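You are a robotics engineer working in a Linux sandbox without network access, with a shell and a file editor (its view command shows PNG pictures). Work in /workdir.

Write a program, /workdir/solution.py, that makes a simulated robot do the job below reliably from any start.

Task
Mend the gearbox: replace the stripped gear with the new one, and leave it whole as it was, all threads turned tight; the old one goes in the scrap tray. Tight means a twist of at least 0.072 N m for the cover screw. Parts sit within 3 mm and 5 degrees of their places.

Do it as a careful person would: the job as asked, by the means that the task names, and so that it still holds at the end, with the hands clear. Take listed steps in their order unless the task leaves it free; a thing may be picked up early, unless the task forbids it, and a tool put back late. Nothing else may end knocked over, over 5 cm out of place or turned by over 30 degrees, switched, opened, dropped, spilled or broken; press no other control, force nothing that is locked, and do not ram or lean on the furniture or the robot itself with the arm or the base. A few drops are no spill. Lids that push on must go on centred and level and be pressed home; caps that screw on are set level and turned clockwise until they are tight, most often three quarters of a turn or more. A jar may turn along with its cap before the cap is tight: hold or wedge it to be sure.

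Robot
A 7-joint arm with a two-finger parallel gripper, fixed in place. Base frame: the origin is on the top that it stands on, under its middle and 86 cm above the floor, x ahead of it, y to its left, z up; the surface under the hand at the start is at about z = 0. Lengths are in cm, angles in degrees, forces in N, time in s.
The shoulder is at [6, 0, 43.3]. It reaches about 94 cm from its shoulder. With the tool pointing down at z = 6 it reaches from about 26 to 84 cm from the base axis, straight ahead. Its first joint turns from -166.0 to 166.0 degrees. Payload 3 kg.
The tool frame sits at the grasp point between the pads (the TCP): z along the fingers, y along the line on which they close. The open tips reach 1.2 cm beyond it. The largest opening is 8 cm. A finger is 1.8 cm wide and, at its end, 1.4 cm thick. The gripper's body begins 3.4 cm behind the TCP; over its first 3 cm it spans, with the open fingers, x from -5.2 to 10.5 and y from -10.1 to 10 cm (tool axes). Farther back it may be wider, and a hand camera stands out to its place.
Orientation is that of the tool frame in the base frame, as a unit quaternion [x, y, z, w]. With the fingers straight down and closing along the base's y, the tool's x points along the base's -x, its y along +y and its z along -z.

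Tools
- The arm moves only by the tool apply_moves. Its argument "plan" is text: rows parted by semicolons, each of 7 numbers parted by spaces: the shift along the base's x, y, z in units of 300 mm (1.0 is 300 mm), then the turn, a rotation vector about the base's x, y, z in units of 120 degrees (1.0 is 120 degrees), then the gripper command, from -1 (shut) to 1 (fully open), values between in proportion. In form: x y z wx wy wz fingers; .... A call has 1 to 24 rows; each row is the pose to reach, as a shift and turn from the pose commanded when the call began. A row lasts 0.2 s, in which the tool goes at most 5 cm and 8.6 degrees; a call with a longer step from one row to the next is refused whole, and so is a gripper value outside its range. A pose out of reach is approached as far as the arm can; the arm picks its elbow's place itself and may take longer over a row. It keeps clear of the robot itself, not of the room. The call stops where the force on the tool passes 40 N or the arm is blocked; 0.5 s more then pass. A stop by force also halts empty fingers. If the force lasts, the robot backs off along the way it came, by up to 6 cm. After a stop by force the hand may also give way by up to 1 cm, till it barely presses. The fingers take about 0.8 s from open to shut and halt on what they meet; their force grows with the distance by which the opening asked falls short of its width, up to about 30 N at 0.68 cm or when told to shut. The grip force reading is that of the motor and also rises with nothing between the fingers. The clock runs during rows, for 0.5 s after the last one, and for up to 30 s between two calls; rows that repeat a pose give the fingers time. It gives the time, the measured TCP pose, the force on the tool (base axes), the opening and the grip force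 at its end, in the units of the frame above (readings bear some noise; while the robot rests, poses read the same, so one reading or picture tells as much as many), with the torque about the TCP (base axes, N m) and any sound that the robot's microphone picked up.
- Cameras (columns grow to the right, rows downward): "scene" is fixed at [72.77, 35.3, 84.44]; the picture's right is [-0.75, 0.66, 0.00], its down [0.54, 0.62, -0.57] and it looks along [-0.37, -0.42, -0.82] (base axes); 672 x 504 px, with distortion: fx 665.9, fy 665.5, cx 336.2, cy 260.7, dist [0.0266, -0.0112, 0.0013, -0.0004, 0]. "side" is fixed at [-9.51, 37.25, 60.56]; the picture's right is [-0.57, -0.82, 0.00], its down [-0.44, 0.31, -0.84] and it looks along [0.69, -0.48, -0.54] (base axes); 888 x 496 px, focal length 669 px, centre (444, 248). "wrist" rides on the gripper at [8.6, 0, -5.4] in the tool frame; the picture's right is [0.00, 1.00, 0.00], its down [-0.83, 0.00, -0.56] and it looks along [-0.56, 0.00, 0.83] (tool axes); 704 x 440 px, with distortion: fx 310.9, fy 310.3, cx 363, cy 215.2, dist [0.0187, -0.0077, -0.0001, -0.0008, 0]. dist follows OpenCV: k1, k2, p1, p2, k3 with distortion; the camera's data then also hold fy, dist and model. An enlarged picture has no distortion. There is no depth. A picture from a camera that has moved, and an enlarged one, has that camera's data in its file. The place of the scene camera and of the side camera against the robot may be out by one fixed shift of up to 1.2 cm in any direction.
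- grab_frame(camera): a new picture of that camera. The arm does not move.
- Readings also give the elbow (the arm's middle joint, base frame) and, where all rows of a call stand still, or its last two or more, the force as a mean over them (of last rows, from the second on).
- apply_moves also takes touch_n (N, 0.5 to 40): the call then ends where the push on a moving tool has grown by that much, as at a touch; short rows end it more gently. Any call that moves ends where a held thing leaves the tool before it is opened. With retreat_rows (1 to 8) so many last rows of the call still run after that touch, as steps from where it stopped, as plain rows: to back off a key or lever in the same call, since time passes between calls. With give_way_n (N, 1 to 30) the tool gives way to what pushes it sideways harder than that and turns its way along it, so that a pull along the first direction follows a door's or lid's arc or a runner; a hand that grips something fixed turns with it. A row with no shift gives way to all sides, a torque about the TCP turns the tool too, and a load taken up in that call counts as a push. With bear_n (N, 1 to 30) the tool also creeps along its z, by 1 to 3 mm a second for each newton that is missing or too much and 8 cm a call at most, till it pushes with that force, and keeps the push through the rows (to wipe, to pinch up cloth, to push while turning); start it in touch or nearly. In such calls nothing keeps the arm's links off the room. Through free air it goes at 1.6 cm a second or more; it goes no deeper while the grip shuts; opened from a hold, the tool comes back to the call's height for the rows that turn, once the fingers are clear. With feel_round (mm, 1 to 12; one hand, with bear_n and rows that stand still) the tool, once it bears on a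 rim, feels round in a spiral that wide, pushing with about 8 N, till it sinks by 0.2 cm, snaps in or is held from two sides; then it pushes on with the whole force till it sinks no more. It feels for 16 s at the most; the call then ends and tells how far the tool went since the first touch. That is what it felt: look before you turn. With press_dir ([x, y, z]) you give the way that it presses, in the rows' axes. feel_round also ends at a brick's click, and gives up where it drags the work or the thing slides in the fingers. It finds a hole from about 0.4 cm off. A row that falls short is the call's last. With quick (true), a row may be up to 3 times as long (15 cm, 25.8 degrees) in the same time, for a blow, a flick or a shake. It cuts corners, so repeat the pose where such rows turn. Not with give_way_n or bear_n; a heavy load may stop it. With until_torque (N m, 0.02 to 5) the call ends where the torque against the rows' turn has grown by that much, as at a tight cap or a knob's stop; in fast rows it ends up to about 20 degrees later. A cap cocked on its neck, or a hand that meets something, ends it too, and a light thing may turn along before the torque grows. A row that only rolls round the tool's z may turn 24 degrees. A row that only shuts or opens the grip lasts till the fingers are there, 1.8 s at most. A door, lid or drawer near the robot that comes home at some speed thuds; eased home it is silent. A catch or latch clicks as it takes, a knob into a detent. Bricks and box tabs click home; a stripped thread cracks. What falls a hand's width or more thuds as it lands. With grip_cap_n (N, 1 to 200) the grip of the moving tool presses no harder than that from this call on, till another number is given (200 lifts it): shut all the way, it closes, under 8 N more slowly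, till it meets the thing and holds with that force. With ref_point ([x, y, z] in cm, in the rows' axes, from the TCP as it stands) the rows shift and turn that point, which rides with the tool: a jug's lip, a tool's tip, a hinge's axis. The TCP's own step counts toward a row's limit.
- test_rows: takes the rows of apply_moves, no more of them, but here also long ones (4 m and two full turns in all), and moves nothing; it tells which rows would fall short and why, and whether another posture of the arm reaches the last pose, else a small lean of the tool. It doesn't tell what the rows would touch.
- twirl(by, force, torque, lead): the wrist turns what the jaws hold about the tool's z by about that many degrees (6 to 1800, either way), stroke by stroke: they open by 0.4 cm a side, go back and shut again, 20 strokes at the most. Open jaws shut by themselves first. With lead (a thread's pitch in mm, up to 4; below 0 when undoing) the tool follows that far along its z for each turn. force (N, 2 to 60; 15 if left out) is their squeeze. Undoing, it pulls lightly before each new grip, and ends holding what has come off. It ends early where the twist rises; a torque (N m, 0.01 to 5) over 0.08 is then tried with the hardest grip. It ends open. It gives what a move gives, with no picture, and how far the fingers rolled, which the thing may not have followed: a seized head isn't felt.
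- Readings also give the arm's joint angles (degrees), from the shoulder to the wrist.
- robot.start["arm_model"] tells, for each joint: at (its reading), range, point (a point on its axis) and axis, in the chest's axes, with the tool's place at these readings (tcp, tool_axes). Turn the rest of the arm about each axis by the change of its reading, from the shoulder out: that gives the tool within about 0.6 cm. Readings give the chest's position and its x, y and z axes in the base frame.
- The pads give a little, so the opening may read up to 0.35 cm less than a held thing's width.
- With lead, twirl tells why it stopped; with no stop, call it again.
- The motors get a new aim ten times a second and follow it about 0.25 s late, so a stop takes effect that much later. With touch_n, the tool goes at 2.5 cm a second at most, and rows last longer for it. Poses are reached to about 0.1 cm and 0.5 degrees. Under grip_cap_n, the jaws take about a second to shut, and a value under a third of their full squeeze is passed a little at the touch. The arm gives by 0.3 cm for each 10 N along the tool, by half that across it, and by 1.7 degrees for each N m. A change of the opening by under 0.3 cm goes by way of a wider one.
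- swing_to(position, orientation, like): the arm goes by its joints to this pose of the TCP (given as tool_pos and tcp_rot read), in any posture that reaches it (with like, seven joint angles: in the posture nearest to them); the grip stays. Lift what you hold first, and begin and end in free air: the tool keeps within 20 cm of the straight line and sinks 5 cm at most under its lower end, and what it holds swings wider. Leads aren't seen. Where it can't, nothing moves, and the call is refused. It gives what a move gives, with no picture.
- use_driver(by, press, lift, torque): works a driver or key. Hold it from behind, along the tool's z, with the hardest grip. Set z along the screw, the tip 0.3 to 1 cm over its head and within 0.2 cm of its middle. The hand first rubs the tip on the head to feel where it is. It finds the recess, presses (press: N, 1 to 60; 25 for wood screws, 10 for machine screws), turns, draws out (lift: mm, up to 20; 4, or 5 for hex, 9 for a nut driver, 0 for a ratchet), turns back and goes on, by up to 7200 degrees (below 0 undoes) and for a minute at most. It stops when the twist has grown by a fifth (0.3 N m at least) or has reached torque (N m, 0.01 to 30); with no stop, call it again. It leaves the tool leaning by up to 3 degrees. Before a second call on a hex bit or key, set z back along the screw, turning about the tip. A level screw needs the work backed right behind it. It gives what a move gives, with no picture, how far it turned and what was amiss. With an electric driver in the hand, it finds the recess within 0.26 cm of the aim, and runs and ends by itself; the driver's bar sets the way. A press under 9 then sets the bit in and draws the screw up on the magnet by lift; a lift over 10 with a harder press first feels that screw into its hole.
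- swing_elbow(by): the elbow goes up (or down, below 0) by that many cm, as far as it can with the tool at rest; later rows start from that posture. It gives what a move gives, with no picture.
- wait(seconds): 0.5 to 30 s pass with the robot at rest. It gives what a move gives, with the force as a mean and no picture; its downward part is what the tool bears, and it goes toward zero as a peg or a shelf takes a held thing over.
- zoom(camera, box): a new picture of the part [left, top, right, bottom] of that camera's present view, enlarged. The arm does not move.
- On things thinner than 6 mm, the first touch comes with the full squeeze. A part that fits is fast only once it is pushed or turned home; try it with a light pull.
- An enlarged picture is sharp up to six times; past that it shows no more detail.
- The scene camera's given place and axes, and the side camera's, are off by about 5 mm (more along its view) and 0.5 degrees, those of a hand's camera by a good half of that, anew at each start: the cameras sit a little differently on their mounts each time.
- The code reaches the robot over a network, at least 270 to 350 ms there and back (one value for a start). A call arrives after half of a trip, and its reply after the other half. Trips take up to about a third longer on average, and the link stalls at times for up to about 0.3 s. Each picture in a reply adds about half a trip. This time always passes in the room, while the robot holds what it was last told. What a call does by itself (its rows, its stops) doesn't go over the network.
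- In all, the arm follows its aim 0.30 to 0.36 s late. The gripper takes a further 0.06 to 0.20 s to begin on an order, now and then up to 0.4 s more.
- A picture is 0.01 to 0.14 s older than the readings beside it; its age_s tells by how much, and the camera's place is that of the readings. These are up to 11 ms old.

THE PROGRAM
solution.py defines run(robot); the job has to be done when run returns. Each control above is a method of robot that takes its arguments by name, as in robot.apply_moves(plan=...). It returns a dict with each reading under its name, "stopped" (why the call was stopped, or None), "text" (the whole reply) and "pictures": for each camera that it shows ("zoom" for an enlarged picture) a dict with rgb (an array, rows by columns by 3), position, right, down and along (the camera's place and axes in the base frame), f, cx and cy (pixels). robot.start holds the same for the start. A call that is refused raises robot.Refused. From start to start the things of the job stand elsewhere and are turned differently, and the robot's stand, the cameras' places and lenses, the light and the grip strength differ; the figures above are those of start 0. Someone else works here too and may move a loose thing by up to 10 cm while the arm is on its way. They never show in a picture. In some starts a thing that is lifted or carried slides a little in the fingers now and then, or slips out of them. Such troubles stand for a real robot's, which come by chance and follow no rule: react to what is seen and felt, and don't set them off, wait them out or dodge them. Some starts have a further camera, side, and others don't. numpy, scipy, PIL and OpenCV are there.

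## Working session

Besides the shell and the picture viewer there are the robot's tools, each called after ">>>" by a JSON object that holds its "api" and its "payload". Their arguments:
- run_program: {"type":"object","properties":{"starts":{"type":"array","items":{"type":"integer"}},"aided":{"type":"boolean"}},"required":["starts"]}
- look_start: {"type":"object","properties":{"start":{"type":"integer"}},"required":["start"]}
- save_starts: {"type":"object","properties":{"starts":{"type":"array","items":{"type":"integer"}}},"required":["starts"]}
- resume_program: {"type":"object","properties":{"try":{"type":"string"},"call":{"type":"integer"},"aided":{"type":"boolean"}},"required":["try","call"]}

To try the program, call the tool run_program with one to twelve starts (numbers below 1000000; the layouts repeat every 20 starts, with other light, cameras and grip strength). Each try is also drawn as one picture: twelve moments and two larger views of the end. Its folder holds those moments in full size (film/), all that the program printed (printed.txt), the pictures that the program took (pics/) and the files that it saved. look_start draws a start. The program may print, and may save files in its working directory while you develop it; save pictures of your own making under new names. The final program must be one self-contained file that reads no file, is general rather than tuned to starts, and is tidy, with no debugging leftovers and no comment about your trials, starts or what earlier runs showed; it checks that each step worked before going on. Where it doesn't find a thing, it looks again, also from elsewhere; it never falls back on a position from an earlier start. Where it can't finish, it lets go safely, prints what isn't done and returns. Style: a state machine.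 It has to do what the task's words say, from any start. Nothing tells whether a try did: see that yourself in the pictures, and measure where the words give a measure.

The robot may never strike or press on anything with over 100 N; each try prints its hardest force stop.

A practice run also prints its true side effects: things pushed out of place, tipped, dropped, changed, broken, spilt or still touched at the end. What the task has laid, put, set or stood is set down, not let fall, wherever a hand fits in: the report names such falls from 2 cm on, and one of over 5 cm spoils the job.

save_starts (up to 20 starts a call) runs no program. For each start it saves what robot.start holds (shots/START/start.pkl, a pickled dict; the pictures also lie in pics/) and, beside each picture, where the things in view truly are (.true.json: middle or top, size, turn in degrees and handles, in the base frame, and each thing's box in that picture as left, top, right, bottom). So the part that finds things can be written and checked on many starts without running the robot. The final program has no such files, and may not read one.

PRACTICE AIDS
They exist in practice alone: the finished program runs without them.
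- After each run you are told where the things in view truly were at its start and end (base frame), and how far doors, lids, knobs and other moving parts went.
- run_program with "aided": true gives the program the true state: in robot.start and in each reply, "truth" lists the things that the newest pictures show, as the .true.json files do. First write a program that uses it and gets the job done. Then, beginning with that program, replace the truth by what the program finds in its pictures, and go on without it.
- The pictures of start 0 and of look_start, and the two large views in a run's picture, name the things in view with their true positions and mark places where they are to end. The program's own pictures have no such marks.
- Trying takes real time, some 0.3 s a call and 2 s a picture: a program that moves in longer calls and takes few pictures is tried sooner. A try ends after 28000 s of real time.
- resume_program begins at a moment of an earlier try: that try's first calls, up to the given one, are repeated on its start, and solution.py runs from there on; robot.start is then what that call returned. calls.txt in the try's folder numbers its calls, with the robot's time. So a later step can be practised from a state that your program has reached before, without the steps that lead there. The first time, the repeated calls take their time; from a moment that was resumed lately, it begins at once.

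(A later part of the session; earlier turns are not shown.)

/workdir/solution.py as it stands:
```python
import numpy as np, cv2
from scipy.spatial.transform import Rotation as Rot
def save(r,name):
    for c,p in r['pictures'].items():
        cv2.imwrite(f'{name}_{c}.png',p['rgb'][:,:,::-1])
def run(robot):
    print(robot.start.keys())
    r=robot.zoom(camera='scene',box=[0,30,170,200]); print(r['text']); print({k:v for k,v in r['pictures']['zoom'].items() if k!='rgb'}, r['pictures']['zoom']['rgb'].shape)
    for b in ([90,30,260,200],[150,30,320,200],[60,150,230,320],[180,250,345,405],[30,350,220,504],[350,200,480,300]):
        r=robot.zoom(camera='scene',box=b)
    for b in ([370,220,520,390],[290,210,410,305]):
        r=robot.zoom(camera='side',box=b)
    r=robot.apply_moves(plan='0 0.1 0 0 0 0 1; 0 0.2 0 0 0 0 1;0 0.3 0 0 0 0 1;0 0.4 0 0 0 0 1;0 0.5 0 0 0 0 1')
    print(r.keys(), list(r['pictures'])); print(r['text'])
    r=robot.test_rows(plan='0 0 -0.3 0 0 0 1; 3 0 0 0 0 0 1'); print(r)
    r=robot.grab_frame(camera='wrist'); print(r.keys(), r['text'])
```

>>> {"api": "run_program", "payload": {"starts": [0], "aided": true}}

```text
start 0: the program ran to its end; ended at 9 s after 12 calls; force stops 0; side effects: none; picture: runs/002_start0/film.png
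truly, at the start (base frame, cm): black gear middle [53.7, -4.9, 6.4], turned 180.0 degrees; new gear middle [69.9, -0.4, 1.5], turned 180.0 degrees; brass output gear middle [47.8, -4.9, 8.4], turned 180.0 degrees; gearbox cover middle [50.9, -4.9, 8.9], turned 180.0 degrees; cover screw middle [58.2, -4.9, 8.2], turned -180.0 degrees; cover screw middle [43.6, -4.9, 8.2], turned -180.0 degrees; stripped gear middle [50.9, -4.9, 6.7], turned 180.0 degrees; scrap tray top [25.4, -10.6, 0.4], turned -172.0 degrees; leaflet middle [46.0, -32.2, 13.3], turned -171.0 degrees; scrap tray middle [25.4, -10.6, 1.3], turned -172.0 degrees; cross screwdriver middle [24.6, -0.7, 1.5], turned 175.0 degrees; black wall adapter middle [65.0, -55.3, 17.0], turned 180.0 degrees
truly, at the end (base frame, cm): black gear middle [53.7, -4.9, 6.4], turned 180.0 degrees; new gear middle [69.9, -0.4, 1.5], turned 180.0 degrees; brass output gear middle [47.8, -4.9, 8.4], turned 180.0 degrees; gearbox cover middle [50.9, -4.9, 8.9], turned 180.0 degrees; cover screw middle [58.2, -4.9, 8.2], turned -180.0 degrees; cover screw middle [43.6, -4.9, 8.2], turned -180.0 degrees; stripped gear middle [50.9, -4.9, 6.7], turned 180.0 degrees; scrap tray top [25.4, -10.6, 0.4], turned -172.0 degrees; leaflet middle [46.0, -32.2, 13.3], turned -171.0 degrees; cross screwdriver middle [24.6, -0.7, 1.5], turned 175.0 degrees; scrap tray middle [25.4, -10.6, 1.3], turned -172.0 degrees
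_keys(['stopped', 'text', 'clock', 'tool_pos', 'tcp_rot', 'force', 'ft_torque', 'gripper_width', 'finger_force', 'joint angles', 'elbow', "joints allow a turn about the tool's z of", 'chest position', 'chest axes', 'truth', 'pictures']) []
clock: 7.3
tool_pos: [44.08, -5.34, 34.74]
tcp_rot: [0.0, 1.0, -0.001, 0.0]
force: [-0.5, -0.5, 0.0]
ft_torque: [0.0, -0.02, 0.01]
gripper_width: 7.98
finger_force: 0.1
joint angles: [18.6, -24.2, -27.4, 154.5, -14.8, 48.2, 3.3]
elbow: [1.08, -5.58, 74.95]
joints allow a turn about the tool's z of: [130.0, -240.0]
chest position: [0.0, -0.0, 43.31]
chest axes: [[1.0, 0.0, 0.0], [0.0, 1.0, 0.0], [0.0, 0.0, 1.0]]
{'stopped': None, 'text': 'would fall short: row 2 (row 2: the arm is stretched; short by 48.3 cm and 0.0 degrees; no clear posture reaches the last pose from here)', 'would fall short': 'row 2 (row 2: the arm is stretched; short by 48.3 cm and 0.0 degrees; no clear posture reaches the last pose from here)', 'truth': [{'name': 'black gear', 'centre': [53.7, -4.9, 6.4], 'size': [3.9, 3.9, 1.5], 'yaw': 180.0, 'tilt': 0, 'foot_top_z': [5.6, 7.1]}, {'name': 'new gear', 'centre': [69.9, -0.4, 1.5], 'size': [4.4, 4.4, 2.2], 'yaw': 180.0, 'tilt': 0, 'foot_top_z': [0.4, 2.6]}, {'name': 'brass output gear', 'centre': [47.8, -4.9, 8.4], 'size': [5.0, 5.0, 5.6], 'yaw': 180.0, 'tilt': 0, 'foot_top_z': [5.6, 11.2]}, {'name': 'gearbox cover', 'centre': [50.9, -4.9, 8.9], 'size': [16.8, 4.6, 1.8], 'yaw': 180.0, 'tilt': 0, 'foot_top_z': [8.0, 9.8]}, {'name': 'cover screw', 'centre': [58.2, -4.9, 8.2], 'size': [0.9, 0.9, 1.6], 'yaw': -180.0, 'tilt': 0, 'foot_top_z': [7.4, 9.0]}, {'name': 'cover screw', 'centre': [43.6, -4.9, 8.2], 'size': [0.9, 0.9, 1.6], 'yaw': -180.0, 'tilt': 0, 'foot_top_z': [7.4, 9.0]}, {'name': 'stripped gear', 'centre': [50.9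, -4.9, 6.7], 'size': [4.4, 4.4, 2.2], 'yaw': 180.0, 'tilt': 0, 'foot_top_z': [5.6, 7.8]}, {'name': 'scrap tray', 'top': [25.4, -10.6, 0.4], 'size': [10.8, 7.8], 'yaw': -172.0}, {'name': 'leaflet', 'centre': [46.0, -32.2, 13.3], 'size': [42.0, 19.3, 26.5], 'yaw': -171.0, 'tilt': 0, 'foot_top_z': [0.0, 26.5]}, {'name': 'cross screwdriver', 'centre': [24.6, -0.7, 1.5], 'size': [20.4, 3.4, 3.1], 'yaw': 175.0, 'tilt': 0, 'foot_top_z': [0.0, 3.1], 'handles': [[30.2, -1.3, 1.5]]}, {'name': 'scrap tray', 'centre': [25.4, -10.6, 1.3], 'size': [12.0, 9.0, 2.5], 'yaw': -172.0, 'tilt': 0, 'foot_top_z': [0.0, 2.5]}], 'pictures': {}}
dict_keys(['stopped', 'text', 'taken', 'truth', 'pictures']) taken
```

```bash
cd /workdir; ls -R runs/002_start0; cat runs/002_start0/calls.txt; head -c 1500 runs/002_start0/printed.txt
```

```text
runs/002_start0:
calls.txt
film
film.png
pics
printed.txt
solution.py

runs/002_start0/film:
00_0s.png
01_0s.png
02_0s.png
03_6s.png
04_6s.png
05_6s.png
06_6s.png
07_6s.png
08_6s.png
09_9s.png
10_9s.png
11_9s.png

runs/002_start0/pics:
000_scene.json
000_scene.png
000_side.json
000_side.png
000_wrist.json
000_wrist.png
001_zoom.json
001_zoom.png
002_zoom.json
002_zoom.png
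003_zoom.json
003_zoom.png
004_zoom.json
004_zoom.png
005_zoom.json
005_zoom.png
006_zoom.json
006_zoom.png
007_zoom.json
007_zoom.png
008_zoom.json
008_zoom.png
009_zoom.json
009_zoom.png
013_wrist.json
013_wrist.png
1 0.3 s zoom
2 0.9 s zoom
3 1.6 s zoom
4 2.1 s zoom
5 2.8 s zoom
6 3.3 s zoom
7 3.9 s zoom
8 4.5 s zoom
9 5.1 s zoom
10 7.3 s apply_moves
11 7.8 s test_rows
12 8.2 s grab_frame
dict_keys(['stopped', 'text', 'clock', 'tool_pos', 'tcp_rot', 'force', 'ft_torque', 'gripper_width', 'finger_force', 'joint angles', 'elbow', 'chest position', 'chest axes', 'truth', 'pictures', 'arm_model'])
2.98 times; it has an f, cx and cy of its own
{'position': array([72.77, 35.3 , 84.44]), 'right': array([-0.7511,  0.6602,  0.    ]), 'down': array([ 0.5443,  0.6193, -0.5659]), 'along': array([-0.3736, -0.425 , -0.8245]), 'f': 1985.4, 'cx': 1033.7, 'cy': 686.1, 'age_s': 0.028} (506, 672, 3)
dict_keys(['stopped', 'text', 'clock', 'tool_pos', 'tcp_rot', 'force', 'ft_torque', 'gripper_width', 'finger_force', 'joint angles', 'elbow', "joints allow a turn about the tool's z of", 'chest position', 'chest axes', 'truth', 'pictures']) []
clock: 7.3
tool_pos: [44.08, -5.34, 34.74]
tcp_rot: [0.0, 1.0, -0.001, 0.0]
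force: [-0.5, -0.5, 0.0]
ft_torque: [0.0, -0.02, 0.01]
gripper_width: 7.98
finger_force: 0.1
joint angles: [18.6, -24.2, -27.4, 154.5, -14.8, 48.2, 3.3]
elbow: [1.08, -5.58, 74.95]
joints allow a turn about the tool's z of: [130.0, -240.0]
chest position: [0.0, -0.0, 43.31]
chest axes: [[1.0, 0.0, 0.0], [0.0, 1.0, 0.0], [0.0, 0.0, 1.0]]
{'stopped': None, 'text': 'would fall short: row 2 (row 2: the arm is stretched; short by 48.3 cm and 0.0 degrees; no clear posture reaches the last pose from here)', 'would fall short': 'row 2 (row 2: the arm is stretched; short by 48.3 cm and 0.0 degrees; no clear posture reaches the last pose from here)', 'truth': [{'name': 'black gea
```

```bash
cd /workdir; cat > mont.py <<'E'
import sys,cv2,numpy as np
def mont(files,out,cols=3,w=672,h=None):
    ims=[cv2.imread(f) if isinstance(f,str) else f for f in files]
    if h is None: h=int(max(im.shape[0]*w/im.shape[1] for im in ims))
    o=[]
    for f,im in zip(files,ims):
        s=min(w/im.shape[1],h/im.shape[0]); im=cv2.resize(im,None,fx=s,fy=s,interpolation=cv2.INTER_AREA if s<1 else cv2.INTER_CUBIC)
        t=np.zeros((h,w,3),np.uint8); t[:im.shape[0],:im.shape[1]]=im[:h,:w]
        if isinstance(f,str): cv2.putText(t,'/'.join(f.split('/')[-3::2])[-32:],(3,14),0,0.45,(0,255,0),1)
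        o.append(t)
    while len(o)%cols: o.append(o[0]*0)
    cv2.imwrite(out,np.vstack([np.hstack(o[i:i+cols]) for i in range(0,len(o),cols)]))
if __name__=='__main__':
    mont(sys.argv[3:],'/workdir/view/m.png',int(sys.argv[1]),int(sys.argv[2]))
E
python3 mont.py 3 672 runs/002_start0/pics/00{1,2,3,4,5,6}_zoom.png
```

```text
(no output)
```

View /workdir/view/m.png

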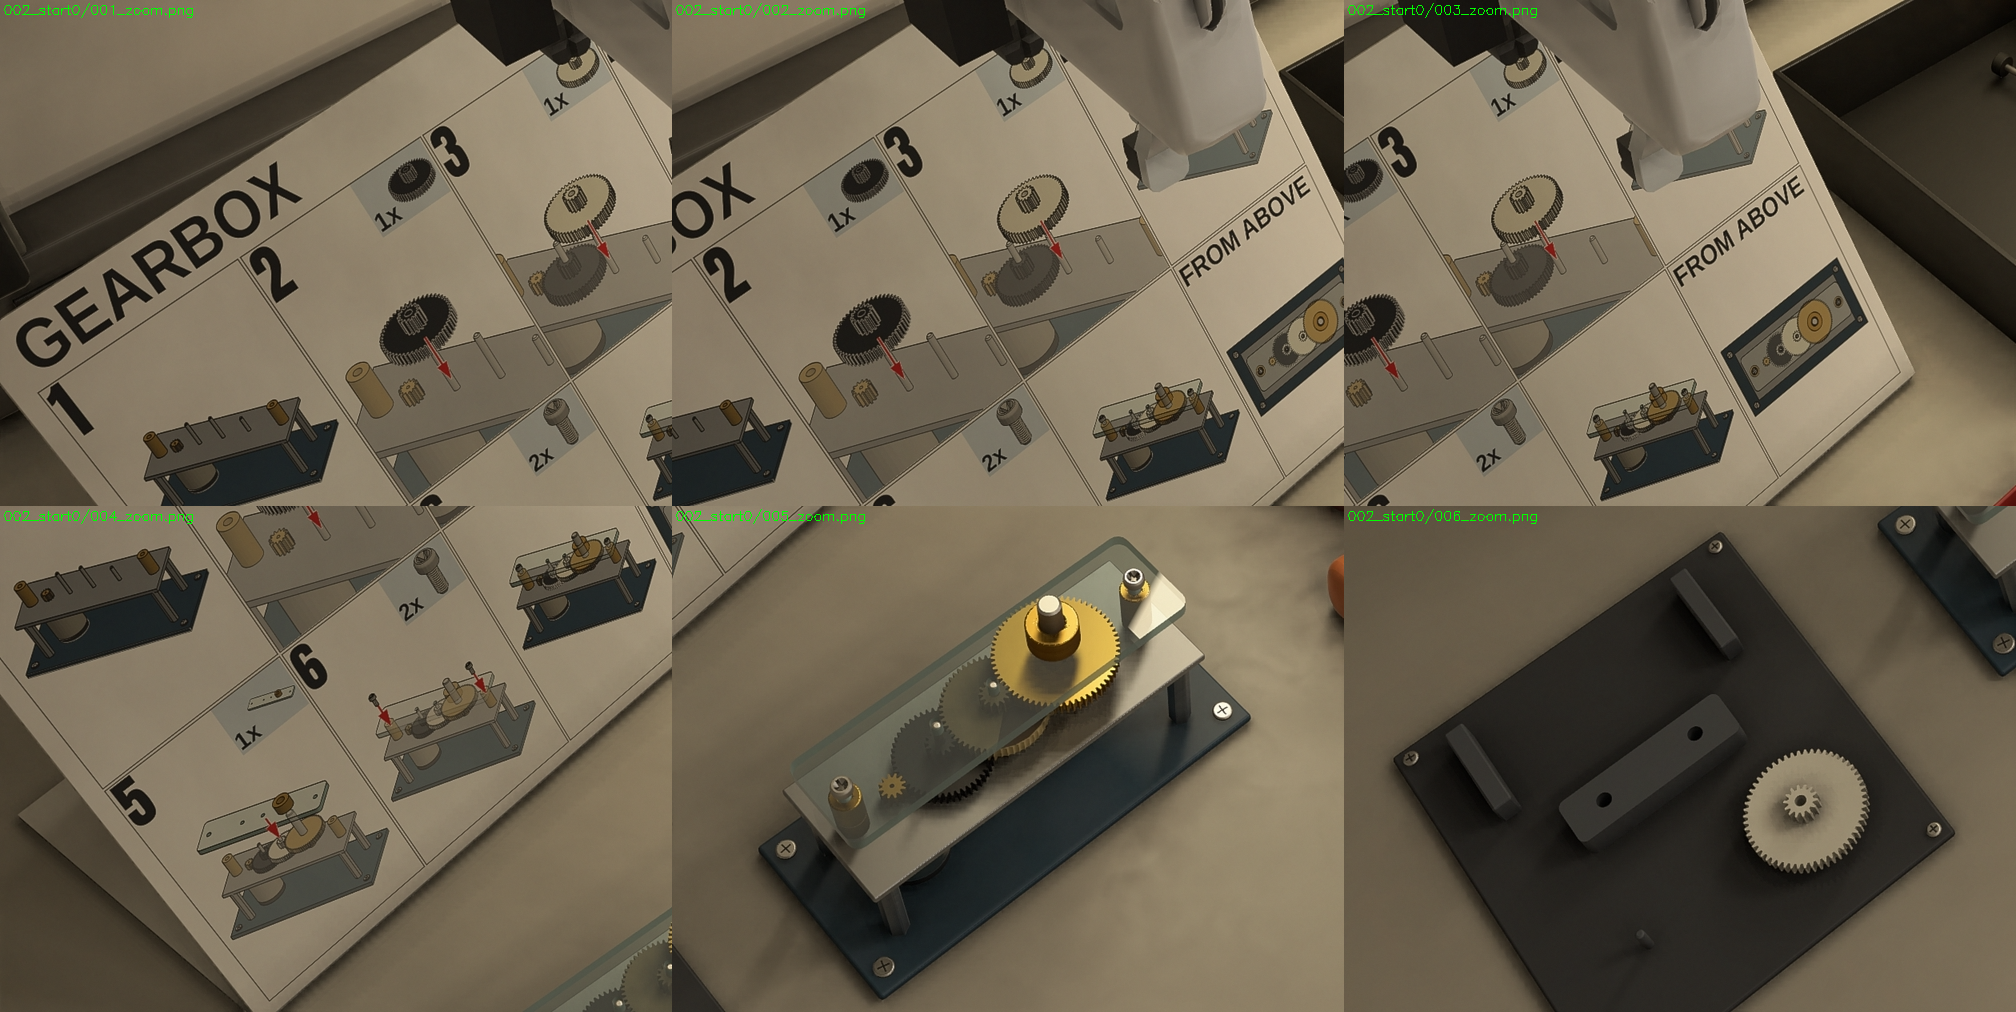

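```bash
cd /workdir; python3 mont.py 2 888 runs/002_start0/pics/00{7,8,9}_zoom.png runs/002_start0/pics/013_wrist.png
```

```text
(no output)
```

View /workdir/view/m.png

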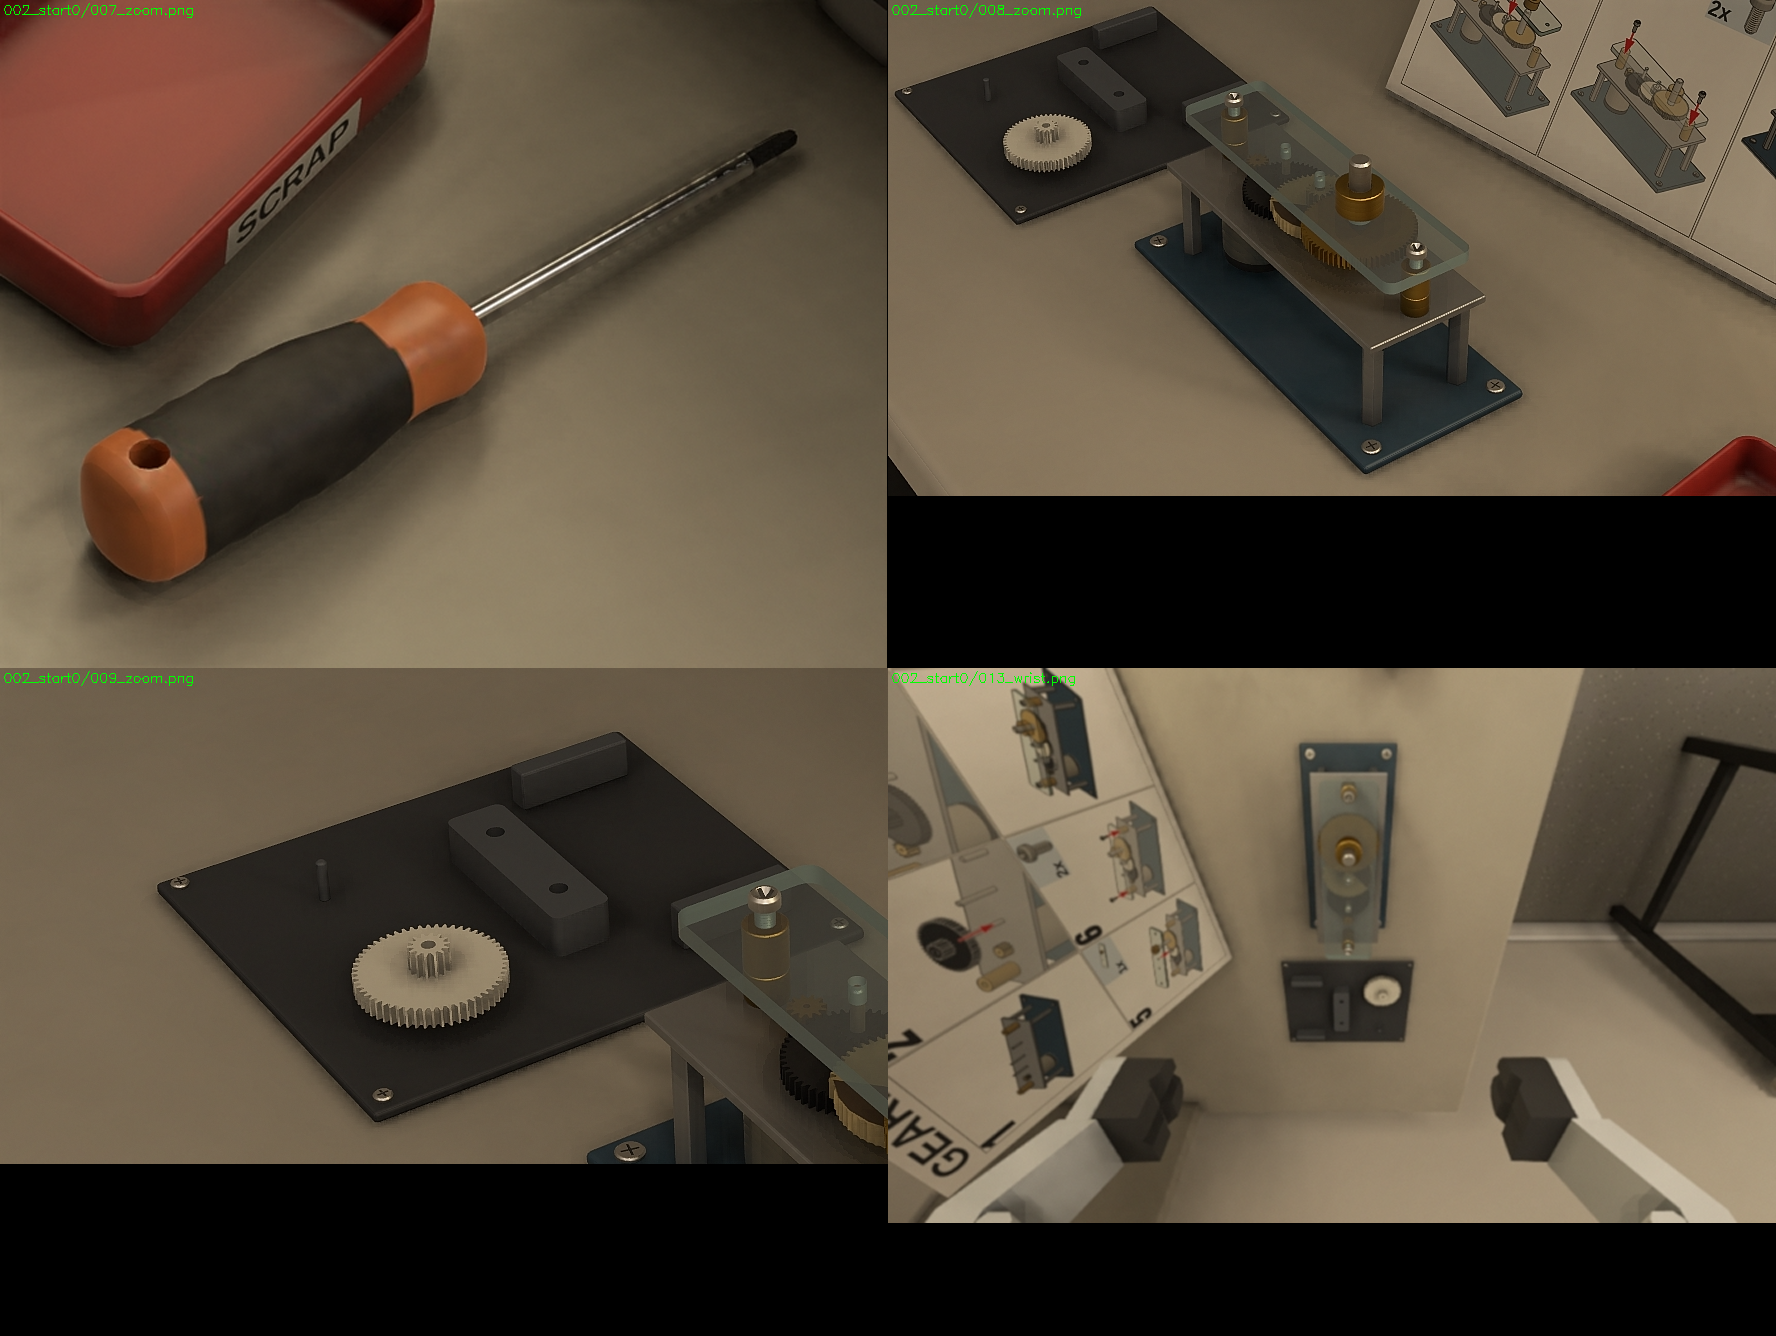

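```bash
cd /workdir; cat > xlib.py <<'E'
import numpy as np, cv2, pickle
from scipy.spatial.transform import Rotation as Rot
np.set_printoptions(precision=3,suppress=True,linewidth=160)
DOWN=np.diag([-1.,1.,-1.])
def down(yaw,pitch=0,roll=0): return Rot.from_euler('z',yaw,degrees=True).as_matrix()@Rot.from_euler('yx',[pitch,roll],degrees=True).as_matrix()@DOWN
class Arm:
    def __init__(s,robot):
        s.r=robot; s.last=robot.start; s.grip=1.0 if s.last['gripper_width']>7.5 else s.last['gripper_width']/4-1; s.shots=[]
    @property
    def p(s): return np.array(s.last['tool_pos'],float)
    @property
    def R(s): return Rot.from_quat(s.last['tcp_rot']).as_matrix()
    def rows(s,rows,**kw):
        plan=';'.join(' '.join(f'{v:.6f}' for v in [*(np.array(d)/30),*(np.array(w)/120),g]) for d,w,g in rows)
        s.last=s.r.apply_moves(plan=plan,**kw)
        if s.last['stopped']: print('   STOP:',s.last['stopped'])
        return s.last
    def shift(s,d,w=(0,0,0),step=4.0,hold=0,width=None,**kw):
        if width is not None: s.grip=width/4-1
        d=np.array(d,float); w=np.array(w,float)
        n=max(1,int(np.ceil(max(np.linalg.norm(d)/step,np.linalg.norm(w)/8))))
        k=int(np.ceil(n/(24-hold))); m=int(np.ceil(n/k))
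        for j in range(k):
            s.rows([(d/k*(i+1)/m,w/k*(i+1)/m,s.grip) for i in range(m)]+[(d/k,w/k,s.grip)]*(hold if j==k-1 else 0),**kw)
            if s.last['stopped']: break
        return s.last
    def go(s,p,R=None,fine=0,**kw):
        for i in range(1+fine):
            w=np.zeros(3) if R is None else Rot.from_matrix(R@s.R.T).as_rotvec(degrees=True)
            d=np.array(p)-s.p
            if i and np.linalg.norm(d)<0.015 and np.linalg.norm(w)<0.15: break
            s.shift(d,w,hold=1,**kw)
            if s.last['stopped']: break
        return s.last
    def jaws(s,width,**kw):
        s.grip=width/4-1
        return s.rows([((0,0,0),(0,0,0),s.grip)]*3,**kw)
    def say(s,tag=''):
        l=s.last; print(tag,'t',l['clock'],'p',l['tool_pos'],'q',l['tcp_rot'],'F',l['force'],'T',l['ft_torque'],'w',l['gripper_width'],'ff',l['finger_force'],{k:v for k,v in l.items() if k not in ('clock','tool_pos','tcp_rot','force','ft_torque','gripper_width','finger_force','text','truth','pictures','joint angles','elbow','chest position','chest axes','arm_model',"joints allow a turn about the tool's z of") and v is not None})
    def truth(s,*names):
        for t in s.last.get('truth',[]):
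            if 'centre' in t and any(n in t['name'] for n in names): print('    ',t['name'],t['centre'],'yaw',t['yaw'],'tilt',t['tilt'],t['foot_top_z'])
    def cam(s):
        c=s.r.start['pictures']['wrist']; R0=Rot.from_quat(s.r.start['tcp_rot']).as_matrix(); p0=np.array(s.r.start['tool_pos'])
        C=R0.T@np.array([c['right'],c['down'],c['along']]).T; t=R0.T@(c['position']-p0)
        return s.R@C, s.p+s.R@t, c
    def zoom_at(s,P,size,tag=''):
        C,t,c=s.cam(); q=C.T@(np.array(P)-t); u=c['cx']+c['f']*q[0]/q[2]; v=c['cy']+c['f']*q[1]/q[2]
        hw=max(c['f']*size/q[2]/2,704/12); H,W=c['rgb'].shape[:2]; hh=hw*H/W
        u=np.clip(u,hw,W-hw); v=np.clip(v,hh,H-hh)
        r=s.r.zoom(camera='wrist',box=[int(u-hw),int(v-hh),int(u+hw),int(v+hh)])
        s.shots.append(dict(r['pictures']['zoom'],tool_pos=s.p,tcp_rot=s.last['tcp_rot'],tag=tag)); return r
    def zoom_other(s,cam,P,size):
        c=s.r.start['pictures'][cam]; C=np.array([c['right'],c['down'],c['along']]).T
        q=C.T@(np.array(P)-c['position']); u=c['cx']+c['f']*q[0]/q[2]; v=c['cy']+c['f']*q[1]/q[2]
        H,W=c['rgb'].shape[:2]; hw=max(c['f']*size/q[2]/2,W/12); hh=hw*H/W
        u=np.clip(u,hw,W-hw); v=np.clip(v,hh,H-hh)
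        return s.r.zoom(camera=cam,box=[int(u-hw),int(v-hh),int(u+hw),int(v+hh)])
    def frame(s,tag=''):
        r=s.r.grab_frame(camera='wrist'); s.shots.append(dict(r['pictures']['wrist'],tool_pos=s.p,tcp_rot=s.last['tcp_rot'],tag=tag)); return r
    def dump(s): pickle.dump(s.shots,open('shots.pkl','wb'))
E
cat > e.py <<'E'
def run(robot):
    a=Arm(robot)
    a.go([44,-4.9,30],down(0)); a.say()
    for p,y in (([51,-4.9,16],0),([57,-4.9,18],0),([51,-4.9,15],90),([51,-4.9,15],-90),([73,-4.9,14],0)):
        a.go(p,down(y)); a.say('go')
        for i in range(3):
            a.go(p,down(y)); a.say('  fix')
        a.frame()
        if p[0]<60:
            a.zoom_at([50.9,-4.9,7],22); a.zoom_at([50.9,-4.9,8],8)
        else:
            a.zoom_at([73,-4.9,0],24)
    a.go([73,-4.9,14],down(0)); a.zoom_at(a.p,12)
    a.jaws(1.0); a.say(); a.zoom_at(a.p,4)
    a.jaws(0.0); a.say(); a.zoom_at(a.p,4)
    a.zoom_other('side',a.p,5);a.zoom_other('scene',a.p,5)
    a.dump()
E
cat xlib.py e.py > solution.py
```

```text
(no output)
```

>>> {"api": "run_program", "payload": {"starts": [0], "aided": true}}

```text
start 0: the program ran to its end; ended at 58 s after 43 calls; force stops 0; side effects: none; picture: runs/003_start0/film.png
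truly, at the start (base frame, cm): black gear middle [53.7, -4.9, 6.4], turned 180.0 degrees; new gear middle [69.9, -0.4, 1.5], turned 180.0 degrees; brass output gear middle [47.8, -4.9, 8.4], turned 180.0 degrees; gearbox cover middle [50.9, -4.9, 8.9], turned 180.0 degrees; cover screw middle [58.2, -4.9, 8.2], turned -180.0 degrees; cover screw middle [43.6, -4.9, 8.2], turned -180.0 degrees; stripped gear middle [50.9, -4.9, 6.7], turned 180.0 degrees; scrap tray top [25.4, -10.6, 0.4], turned -172.0 degrees; leaflet middle [46.0, -32.2, 13.3], turned -171.0 degrees; scrap tray middle [25.4, -10.6, 1.3], turned -172.0 degrees; cross screwdriver middle [24.6, -0.7, 1.5], turned 175.0 degrees; black wall adapter middle [65.0, -55.3, 17.0], turned 180.0 degrees
truly, at the end (base frame, cm): black gear middle [53.7, -4.9, 6.4], turned 180.0 degrees; new gear middle [69.9, -0.4, 1.5], turned 180.0 degrees; brass output gear middle [47.8, -4.9, 8.4], turned 180.0 degrees; gearbox cover middle [50.9, -4.9, 8.9], turned 180.0 degrees; cover screw middle [58.2, -4.9, 8.2], turned -180.0 degrees; cover screw middle [43.6, -4.9, 8.2], turned -180.0 degrees; stripped gear middle [50.9, -4.9, 6.7], turned 180.0 degrees; scrap tray top [25.4, -10.6, 0.4], turned -172.0 degrees; leaflet middle [46.0, -32.2, 13.3], turned -171.0 degrees
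2 p [50.97, -4.94, 16.01] q [0.0, 1.0, 0.0, 0.0] F [-0.4, -0.7, 0.1] T [0.02, -0.02, -0.01] w 7.98 ff 0.0 {}
  fix t 8.5 p [51.05, -4.86, 16.01] q [0.0, 1.0, 0.0, 0.0] F [-0.2, 0.2, 0.4] T [-0.03, 0.01, -0.01] w 7.98 ff 0.1 {}
go t 11.9 p [56.95, -4.99, 17.8] q [0.0, 1.0, 0.0, -0.001] F [-0.5, 0.4, 0.3] T [0.01, -0.01, -0.04] w 7.98 ff 0.1 {}
  fix t 13.4 p [57.02, -4.93, 18.02] q [0.0, 1.0, 0.0, 0.0] F [0.9, 0.7, -0.2] T [-0.03, 0.0, 0.02] w 7.98 ff 0.1 {}
  fix t 14.9 p [57.01, -4.78, 18.11] q [0.0, 1.0, 0.0, 0.0] F [-0.5, -0.6, -0.3] T [0.0, 0.01, 0.05] w 7.98 ff 0.0 {}
  fix t 16.3 p [57.01, -4.78, 18.11] q [0.0, 1.0, 0.0, 0.0] F [0.7, 0.0, 0.4] T [0.02, 0.02, -0.02] w 7.98 ff 0.0 {}
go t 21.6 p [50.93, -5.01, 14.9] q [-0.707, 0.707, 0.0, -0.001] F [0.1, 0.3, -0.1] T [0.02, -0.03, -0.02] w 7.98 ff 0.1 {}
  fix t 23.2 p [51.06, -4.85, 14.98] q [-0.707, 0.707, 0.001, 0.003] F [-0.3, 0.2, -0.5] T [-0.01, 0.0, 0.01] w 7.98 ff 0.0 {}
  fix t 24.5 p [51.02, -4.9, 15.0] q [-0.706, 0.708, 0.001, -0.001] F [-0.3, -0.7, -0.6] T [0.05, 0.01, 0.04] w 7.98 ff 0.2 {}
  fix t 25.9 p [51.01, -4.9, 14.99] q [-0.706, 0.708, 0.001, -0.001] F [0.2, -0.2, 0.4] T [-0.04, 0.01, -0.01] w 7.98 ff 0.0 {}
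go t 33.7 p [50.89, -4.82, 15.09] q [0.705, 0.709, 0.001, -0.001] F [0.5, -0.2, 0.2] T [-0.01, -0.04, 0.01] w 7.98 ff 0.0 {}
  fix t 35.1 p [50.88, -4.98, 15.0] q [0.708, 0.706, -0.004, 0.0] F [-0.6, -0.3, 0.7] T [0.0, 0.0, -0.02] w 7.98 ff 0.0 {}
  fix t 36.5 p [51.1, -4.9, 15.05] q [0.708, 0.706, 0.001, -0.001] F [0.5, 0.2, 0.0] T [-0.02, 0.0, -0.02] w 7.98 ff 0.1 {}
  fix t 37.9 p [51.07, -4.9, 14.95] q [0.705, 0.71, 0.001, -0.001] F [-0.4, 0.8, -0.6] T [0.01, -0.01, 0.01] w 7.98 ff 0.1 {}
go t 43.4 p [72.88, -4.94, 14.04] q [0.001, 1.0, 0.003, 0.0] F [0.4, -0.3, -0.3] T [0.05, 0.02, 0.0] w 7.98 ff 0.1 {}
  fix t 44.9 p [73.11, -4.84, 13.97] q [0.002, 1.0, -0.004, 0.001] F [0.2, 0.7, -0.6] T [0.05, -0.03, 0.02] w 7.98 ff 0.1 {}
  fix t 46.3 p [72.96, -4.86, 13.95] q [-0.003, 1.0, 0.003, 0.0] F [-0.2, 0.0, -0.2] T [0.0, 0.0, 0.02] w 7.98 ff 0.0 {}
  fix t 47.7 p [73.04, -4.93, 14.04] q [0.002, 1.0, 0.003, 0.0] F [0.2, -1.3, 0.1] T [-0.01, 0.02, -0.03] w 7.98 ff 0.0 {}
 t 53.2 p [73.04, -4.93, 13.95] q [-0.001, 1.0, -0.003, 0.001] F [-0.1, -0.8, 1.0] T [-0.01, 0.01, -0.03] w 0.98 ff 0.0 {'mean force': [0.03, -0.01, -0.05]}
 t 55.7 p [73.04, -4.93, 13.96] q [-0.001, 1.0, -0.003, 0.001] F [0.0, -0.6, -0.7] T [-0.02, 0.0, 0.02] w 0.02 ff 22.6 {'mean force': [-0.12, -0.08, -0.1]}
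```

```bash
cd /workdir; cat runs/003_start0/printed.txt | cut -c1-110| head -8; ls runs/003_start0 runs/003_start0/pics | grep -v json | tr '\n' ' '; python3 mont.py 3 672 $(ls runs/003_start0/pics/*zoom.png | sed -n '1,4p;6p;9,13p')
```

```text
 t 2.2 p [44.04, -4.95, 29.85] q [0.0, 1.0, 0.0, 0.0] F [-0.5, -0.5, 0.0] T [0.0, -0.02, 0.01] w 7.98 ff 0.1 {
go t 4.3 p [51.07, -4.89, 16.12] q [0.0, 1.0, 0.0, -0.001] F [-0.5, -0.4, -0.2] T [-0.01, 0.01, 0.01] w 7.98 f
  fix t 5.7 p [50.97, -4.93, 16.0] q [0.0, 1.0, 0.0, 0.0] F [0.5, -0.5, 0.0] T [0.01, 0.0, -0.01] w 7.98 ff 0.
  fix t 7.2 p [50.97, -4.94, 16.01] q [0.0, 1.0, 0.0, 0.0] F [-0.4, -0.7, 0.1] T [0.02, -0.02, -0.01] w 7.98 f
  fix t 8.5 p [51.05, -4.86, 16.01] q [0.0, 1.0, 0.0, 0.0] F [-0.2, 0.2, 0.4] T [-0.03, 0.01, -0.01] w 7.98 ff
go t 11.9 p [56.95, -4.99, 17.8] q [0.0, 1.0, 0.0, -0.001] F [-0.5, 0.4, 0.3] T [0.01, -0.01, -0.04] w 7.98 ff
  fix t 13.4 p [57.02, -4.93, 18.02] q [0.0, 1.0, 0.0, 0.0] F [0.9, 0.7, -0.2] T [-0.03, 0.0, 0.02] w 7.98 ff 
  fix t 14.9 p [57.01, -4.78, 18.11] q [0.0, 1.0, 0.0, 0.0] F [-0.5, -0.6, -0.3] T [0.0, 0.01, 0.05] w 7.98 ff
runs/003_start0: calls.txt film film.png pics printed.txt shots.pkl solution.py  runs/003_start0/pics: 000_scene.png 000_side.png 000_wrist.png 007_wrist.png 008_zoom.png 009_zoom.png 015_wrist.png 016_zoom.png 018_zoom.png 024_wrist.png 025_zoom.png 026_zoom.png 032_wrist.png 033_zoom.png 035_zoom.png 041_wrist.png 042_zoom.png 045_zoom.png 047_zoom.png 050_zoom.png 051_zoom.png 052_zoom.png 
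```

View /workdir/view/m.png

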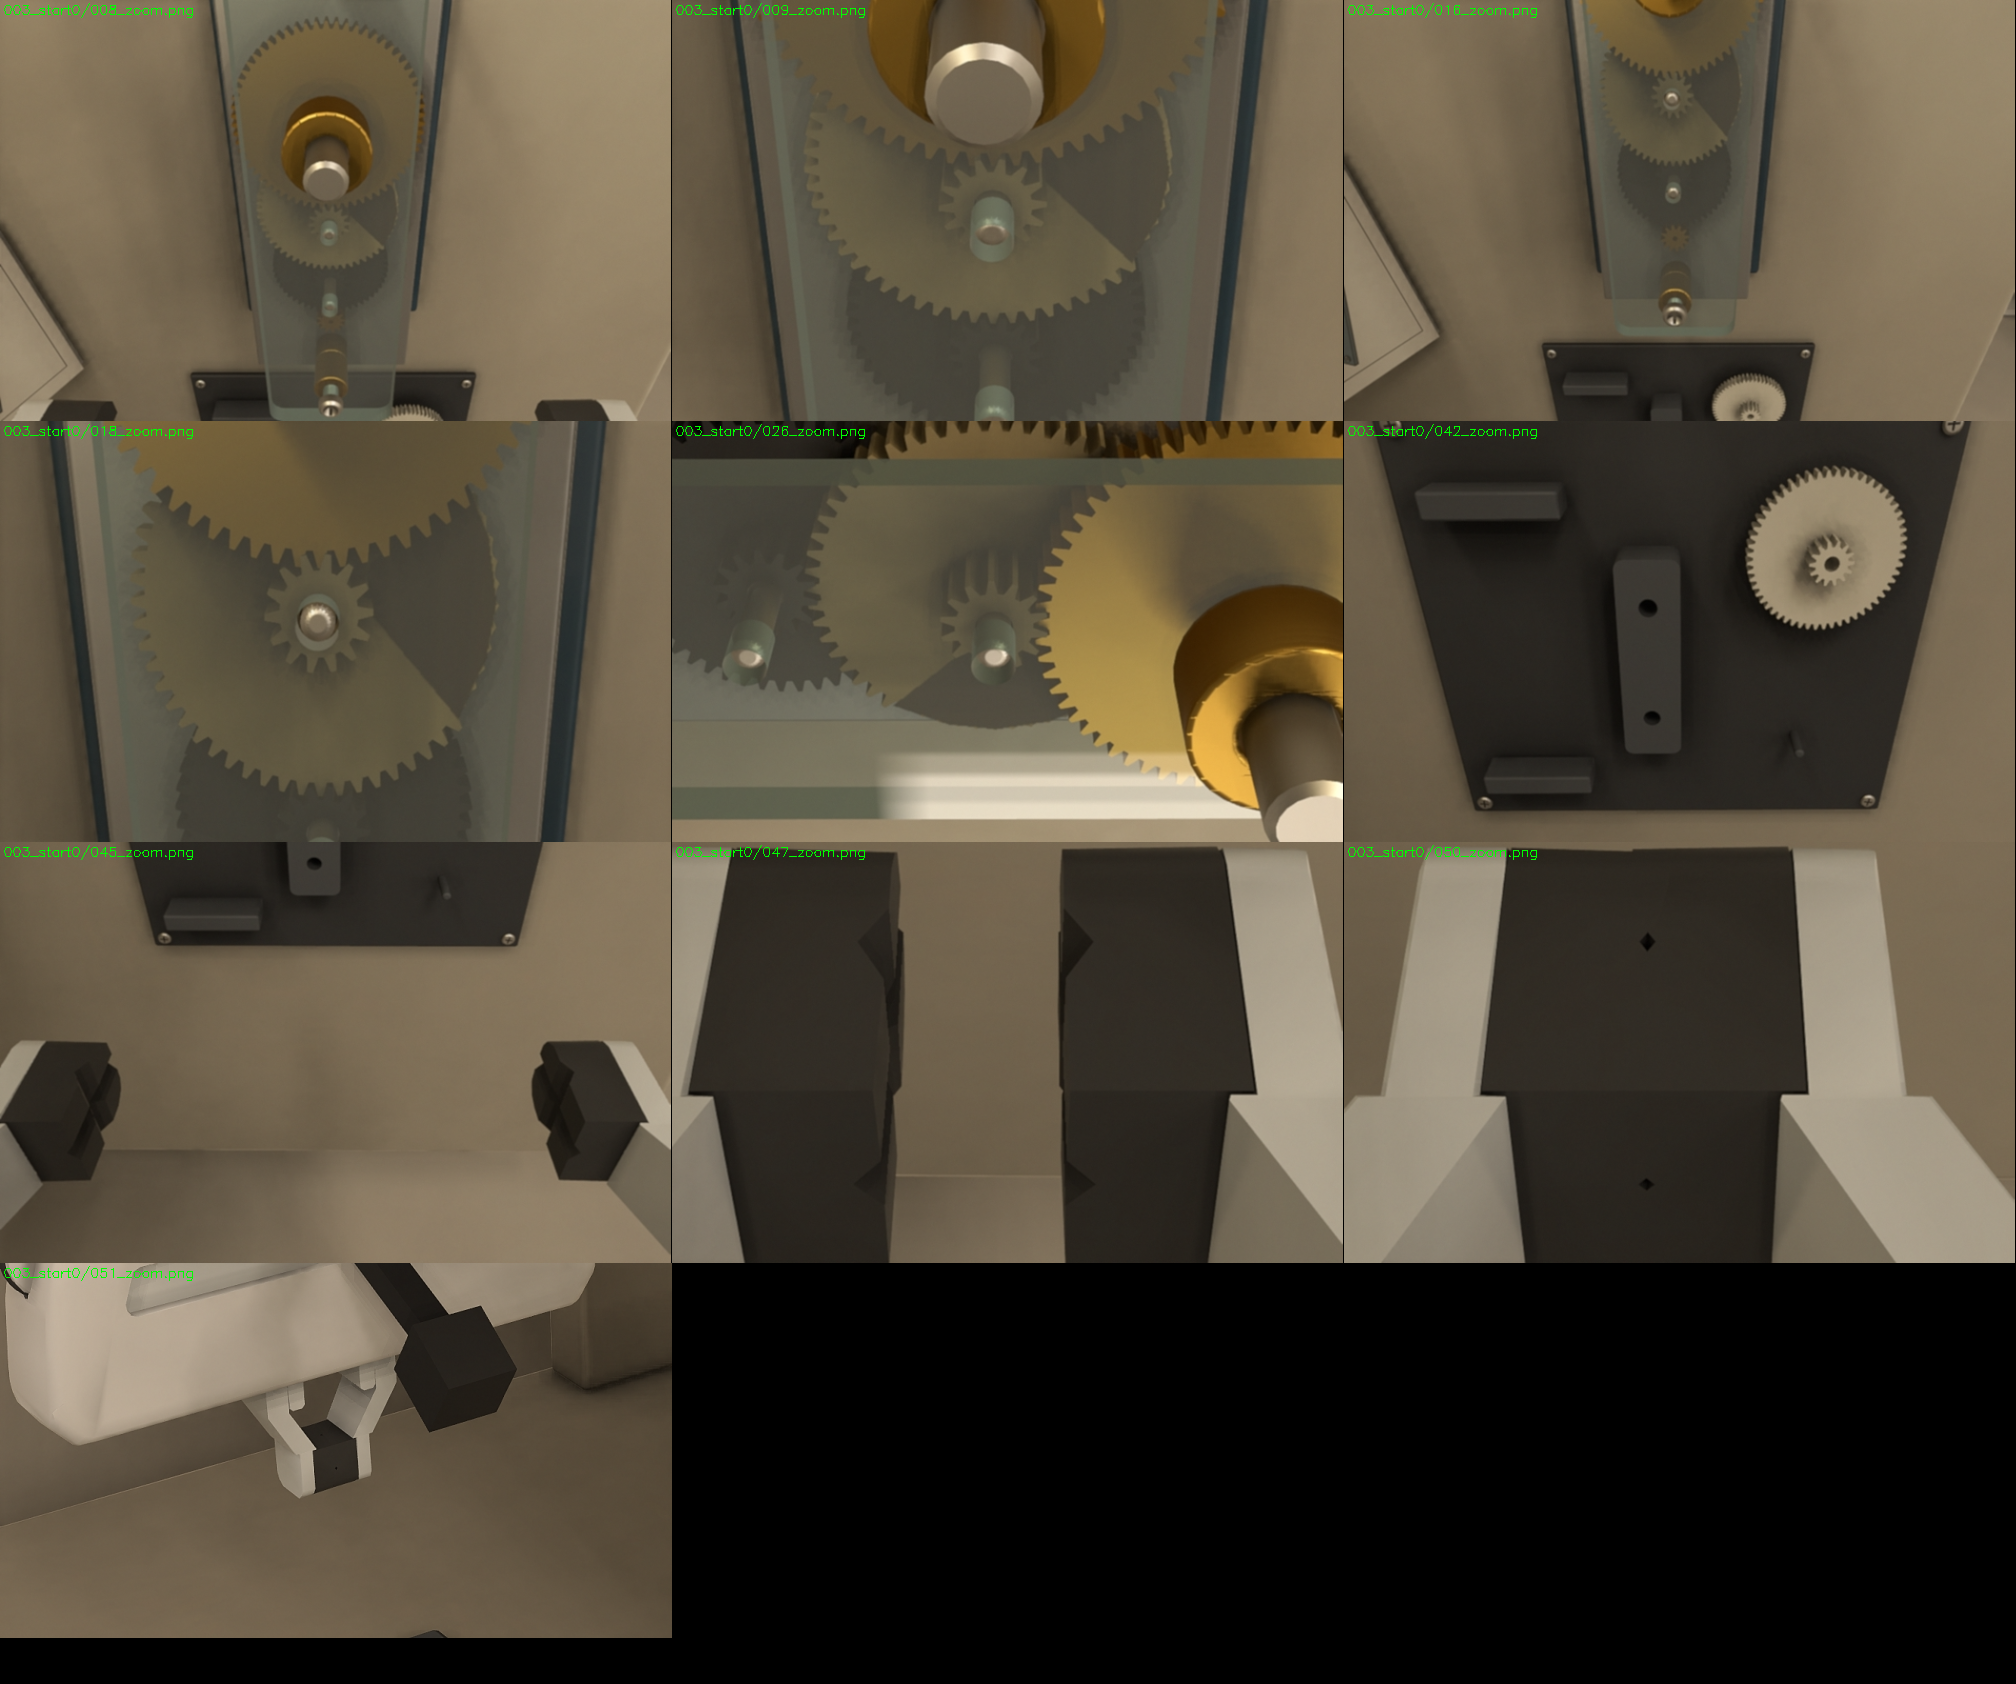

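```bash
cd /workdir; cat > e.py <<'E'
def run(robot):
    a=Arm(robot)
    a.go([44,-4.9,30],down(0)); a.jaws(0.3)
    a.go([55.5,-4.9,11],down(0)); a.say()
    a.shift([0,0,-2],step=0.15,touch_n=3); a.say('touch cover'); print(a.last['text'][:300])
    a.shift([0,0,1.5]); a.go([58.2,-4.9,11.2],down(0),fine=1); a.say()
    a.shift([0,0,-2],step=0.15,touch_n=3); a.say('touch screw')
    a.shift([0,0,1.0]); a.jaws(2.0)
    a.go([58.2,-4.9,9.9],down(0),fine=1); a.say()
    a.zoom_at([58.2,-4.9,8.8],4)
    a.jaws(0); a.say('grip');a.zoom_at([58.2,-4.9,8.8],4); a.zoom_other('side',[58.2,-4.9,9],5)
    for i in range(3):
        a.last=robot.twirl(by=-1080,force=30,lead=-0.8); a.say('twirl'); print(a.last['text'][:200]); 
        a.zoom_at([58.2,-4.9,9],4);r=a.zoom_other('side',[58.2,-4.9,9],5); a.last['truth']=r['truth']; a.truth('screw')
    a.dump()
E
cat xlib.py e.py > solution.py
```

```text
(no output)
```

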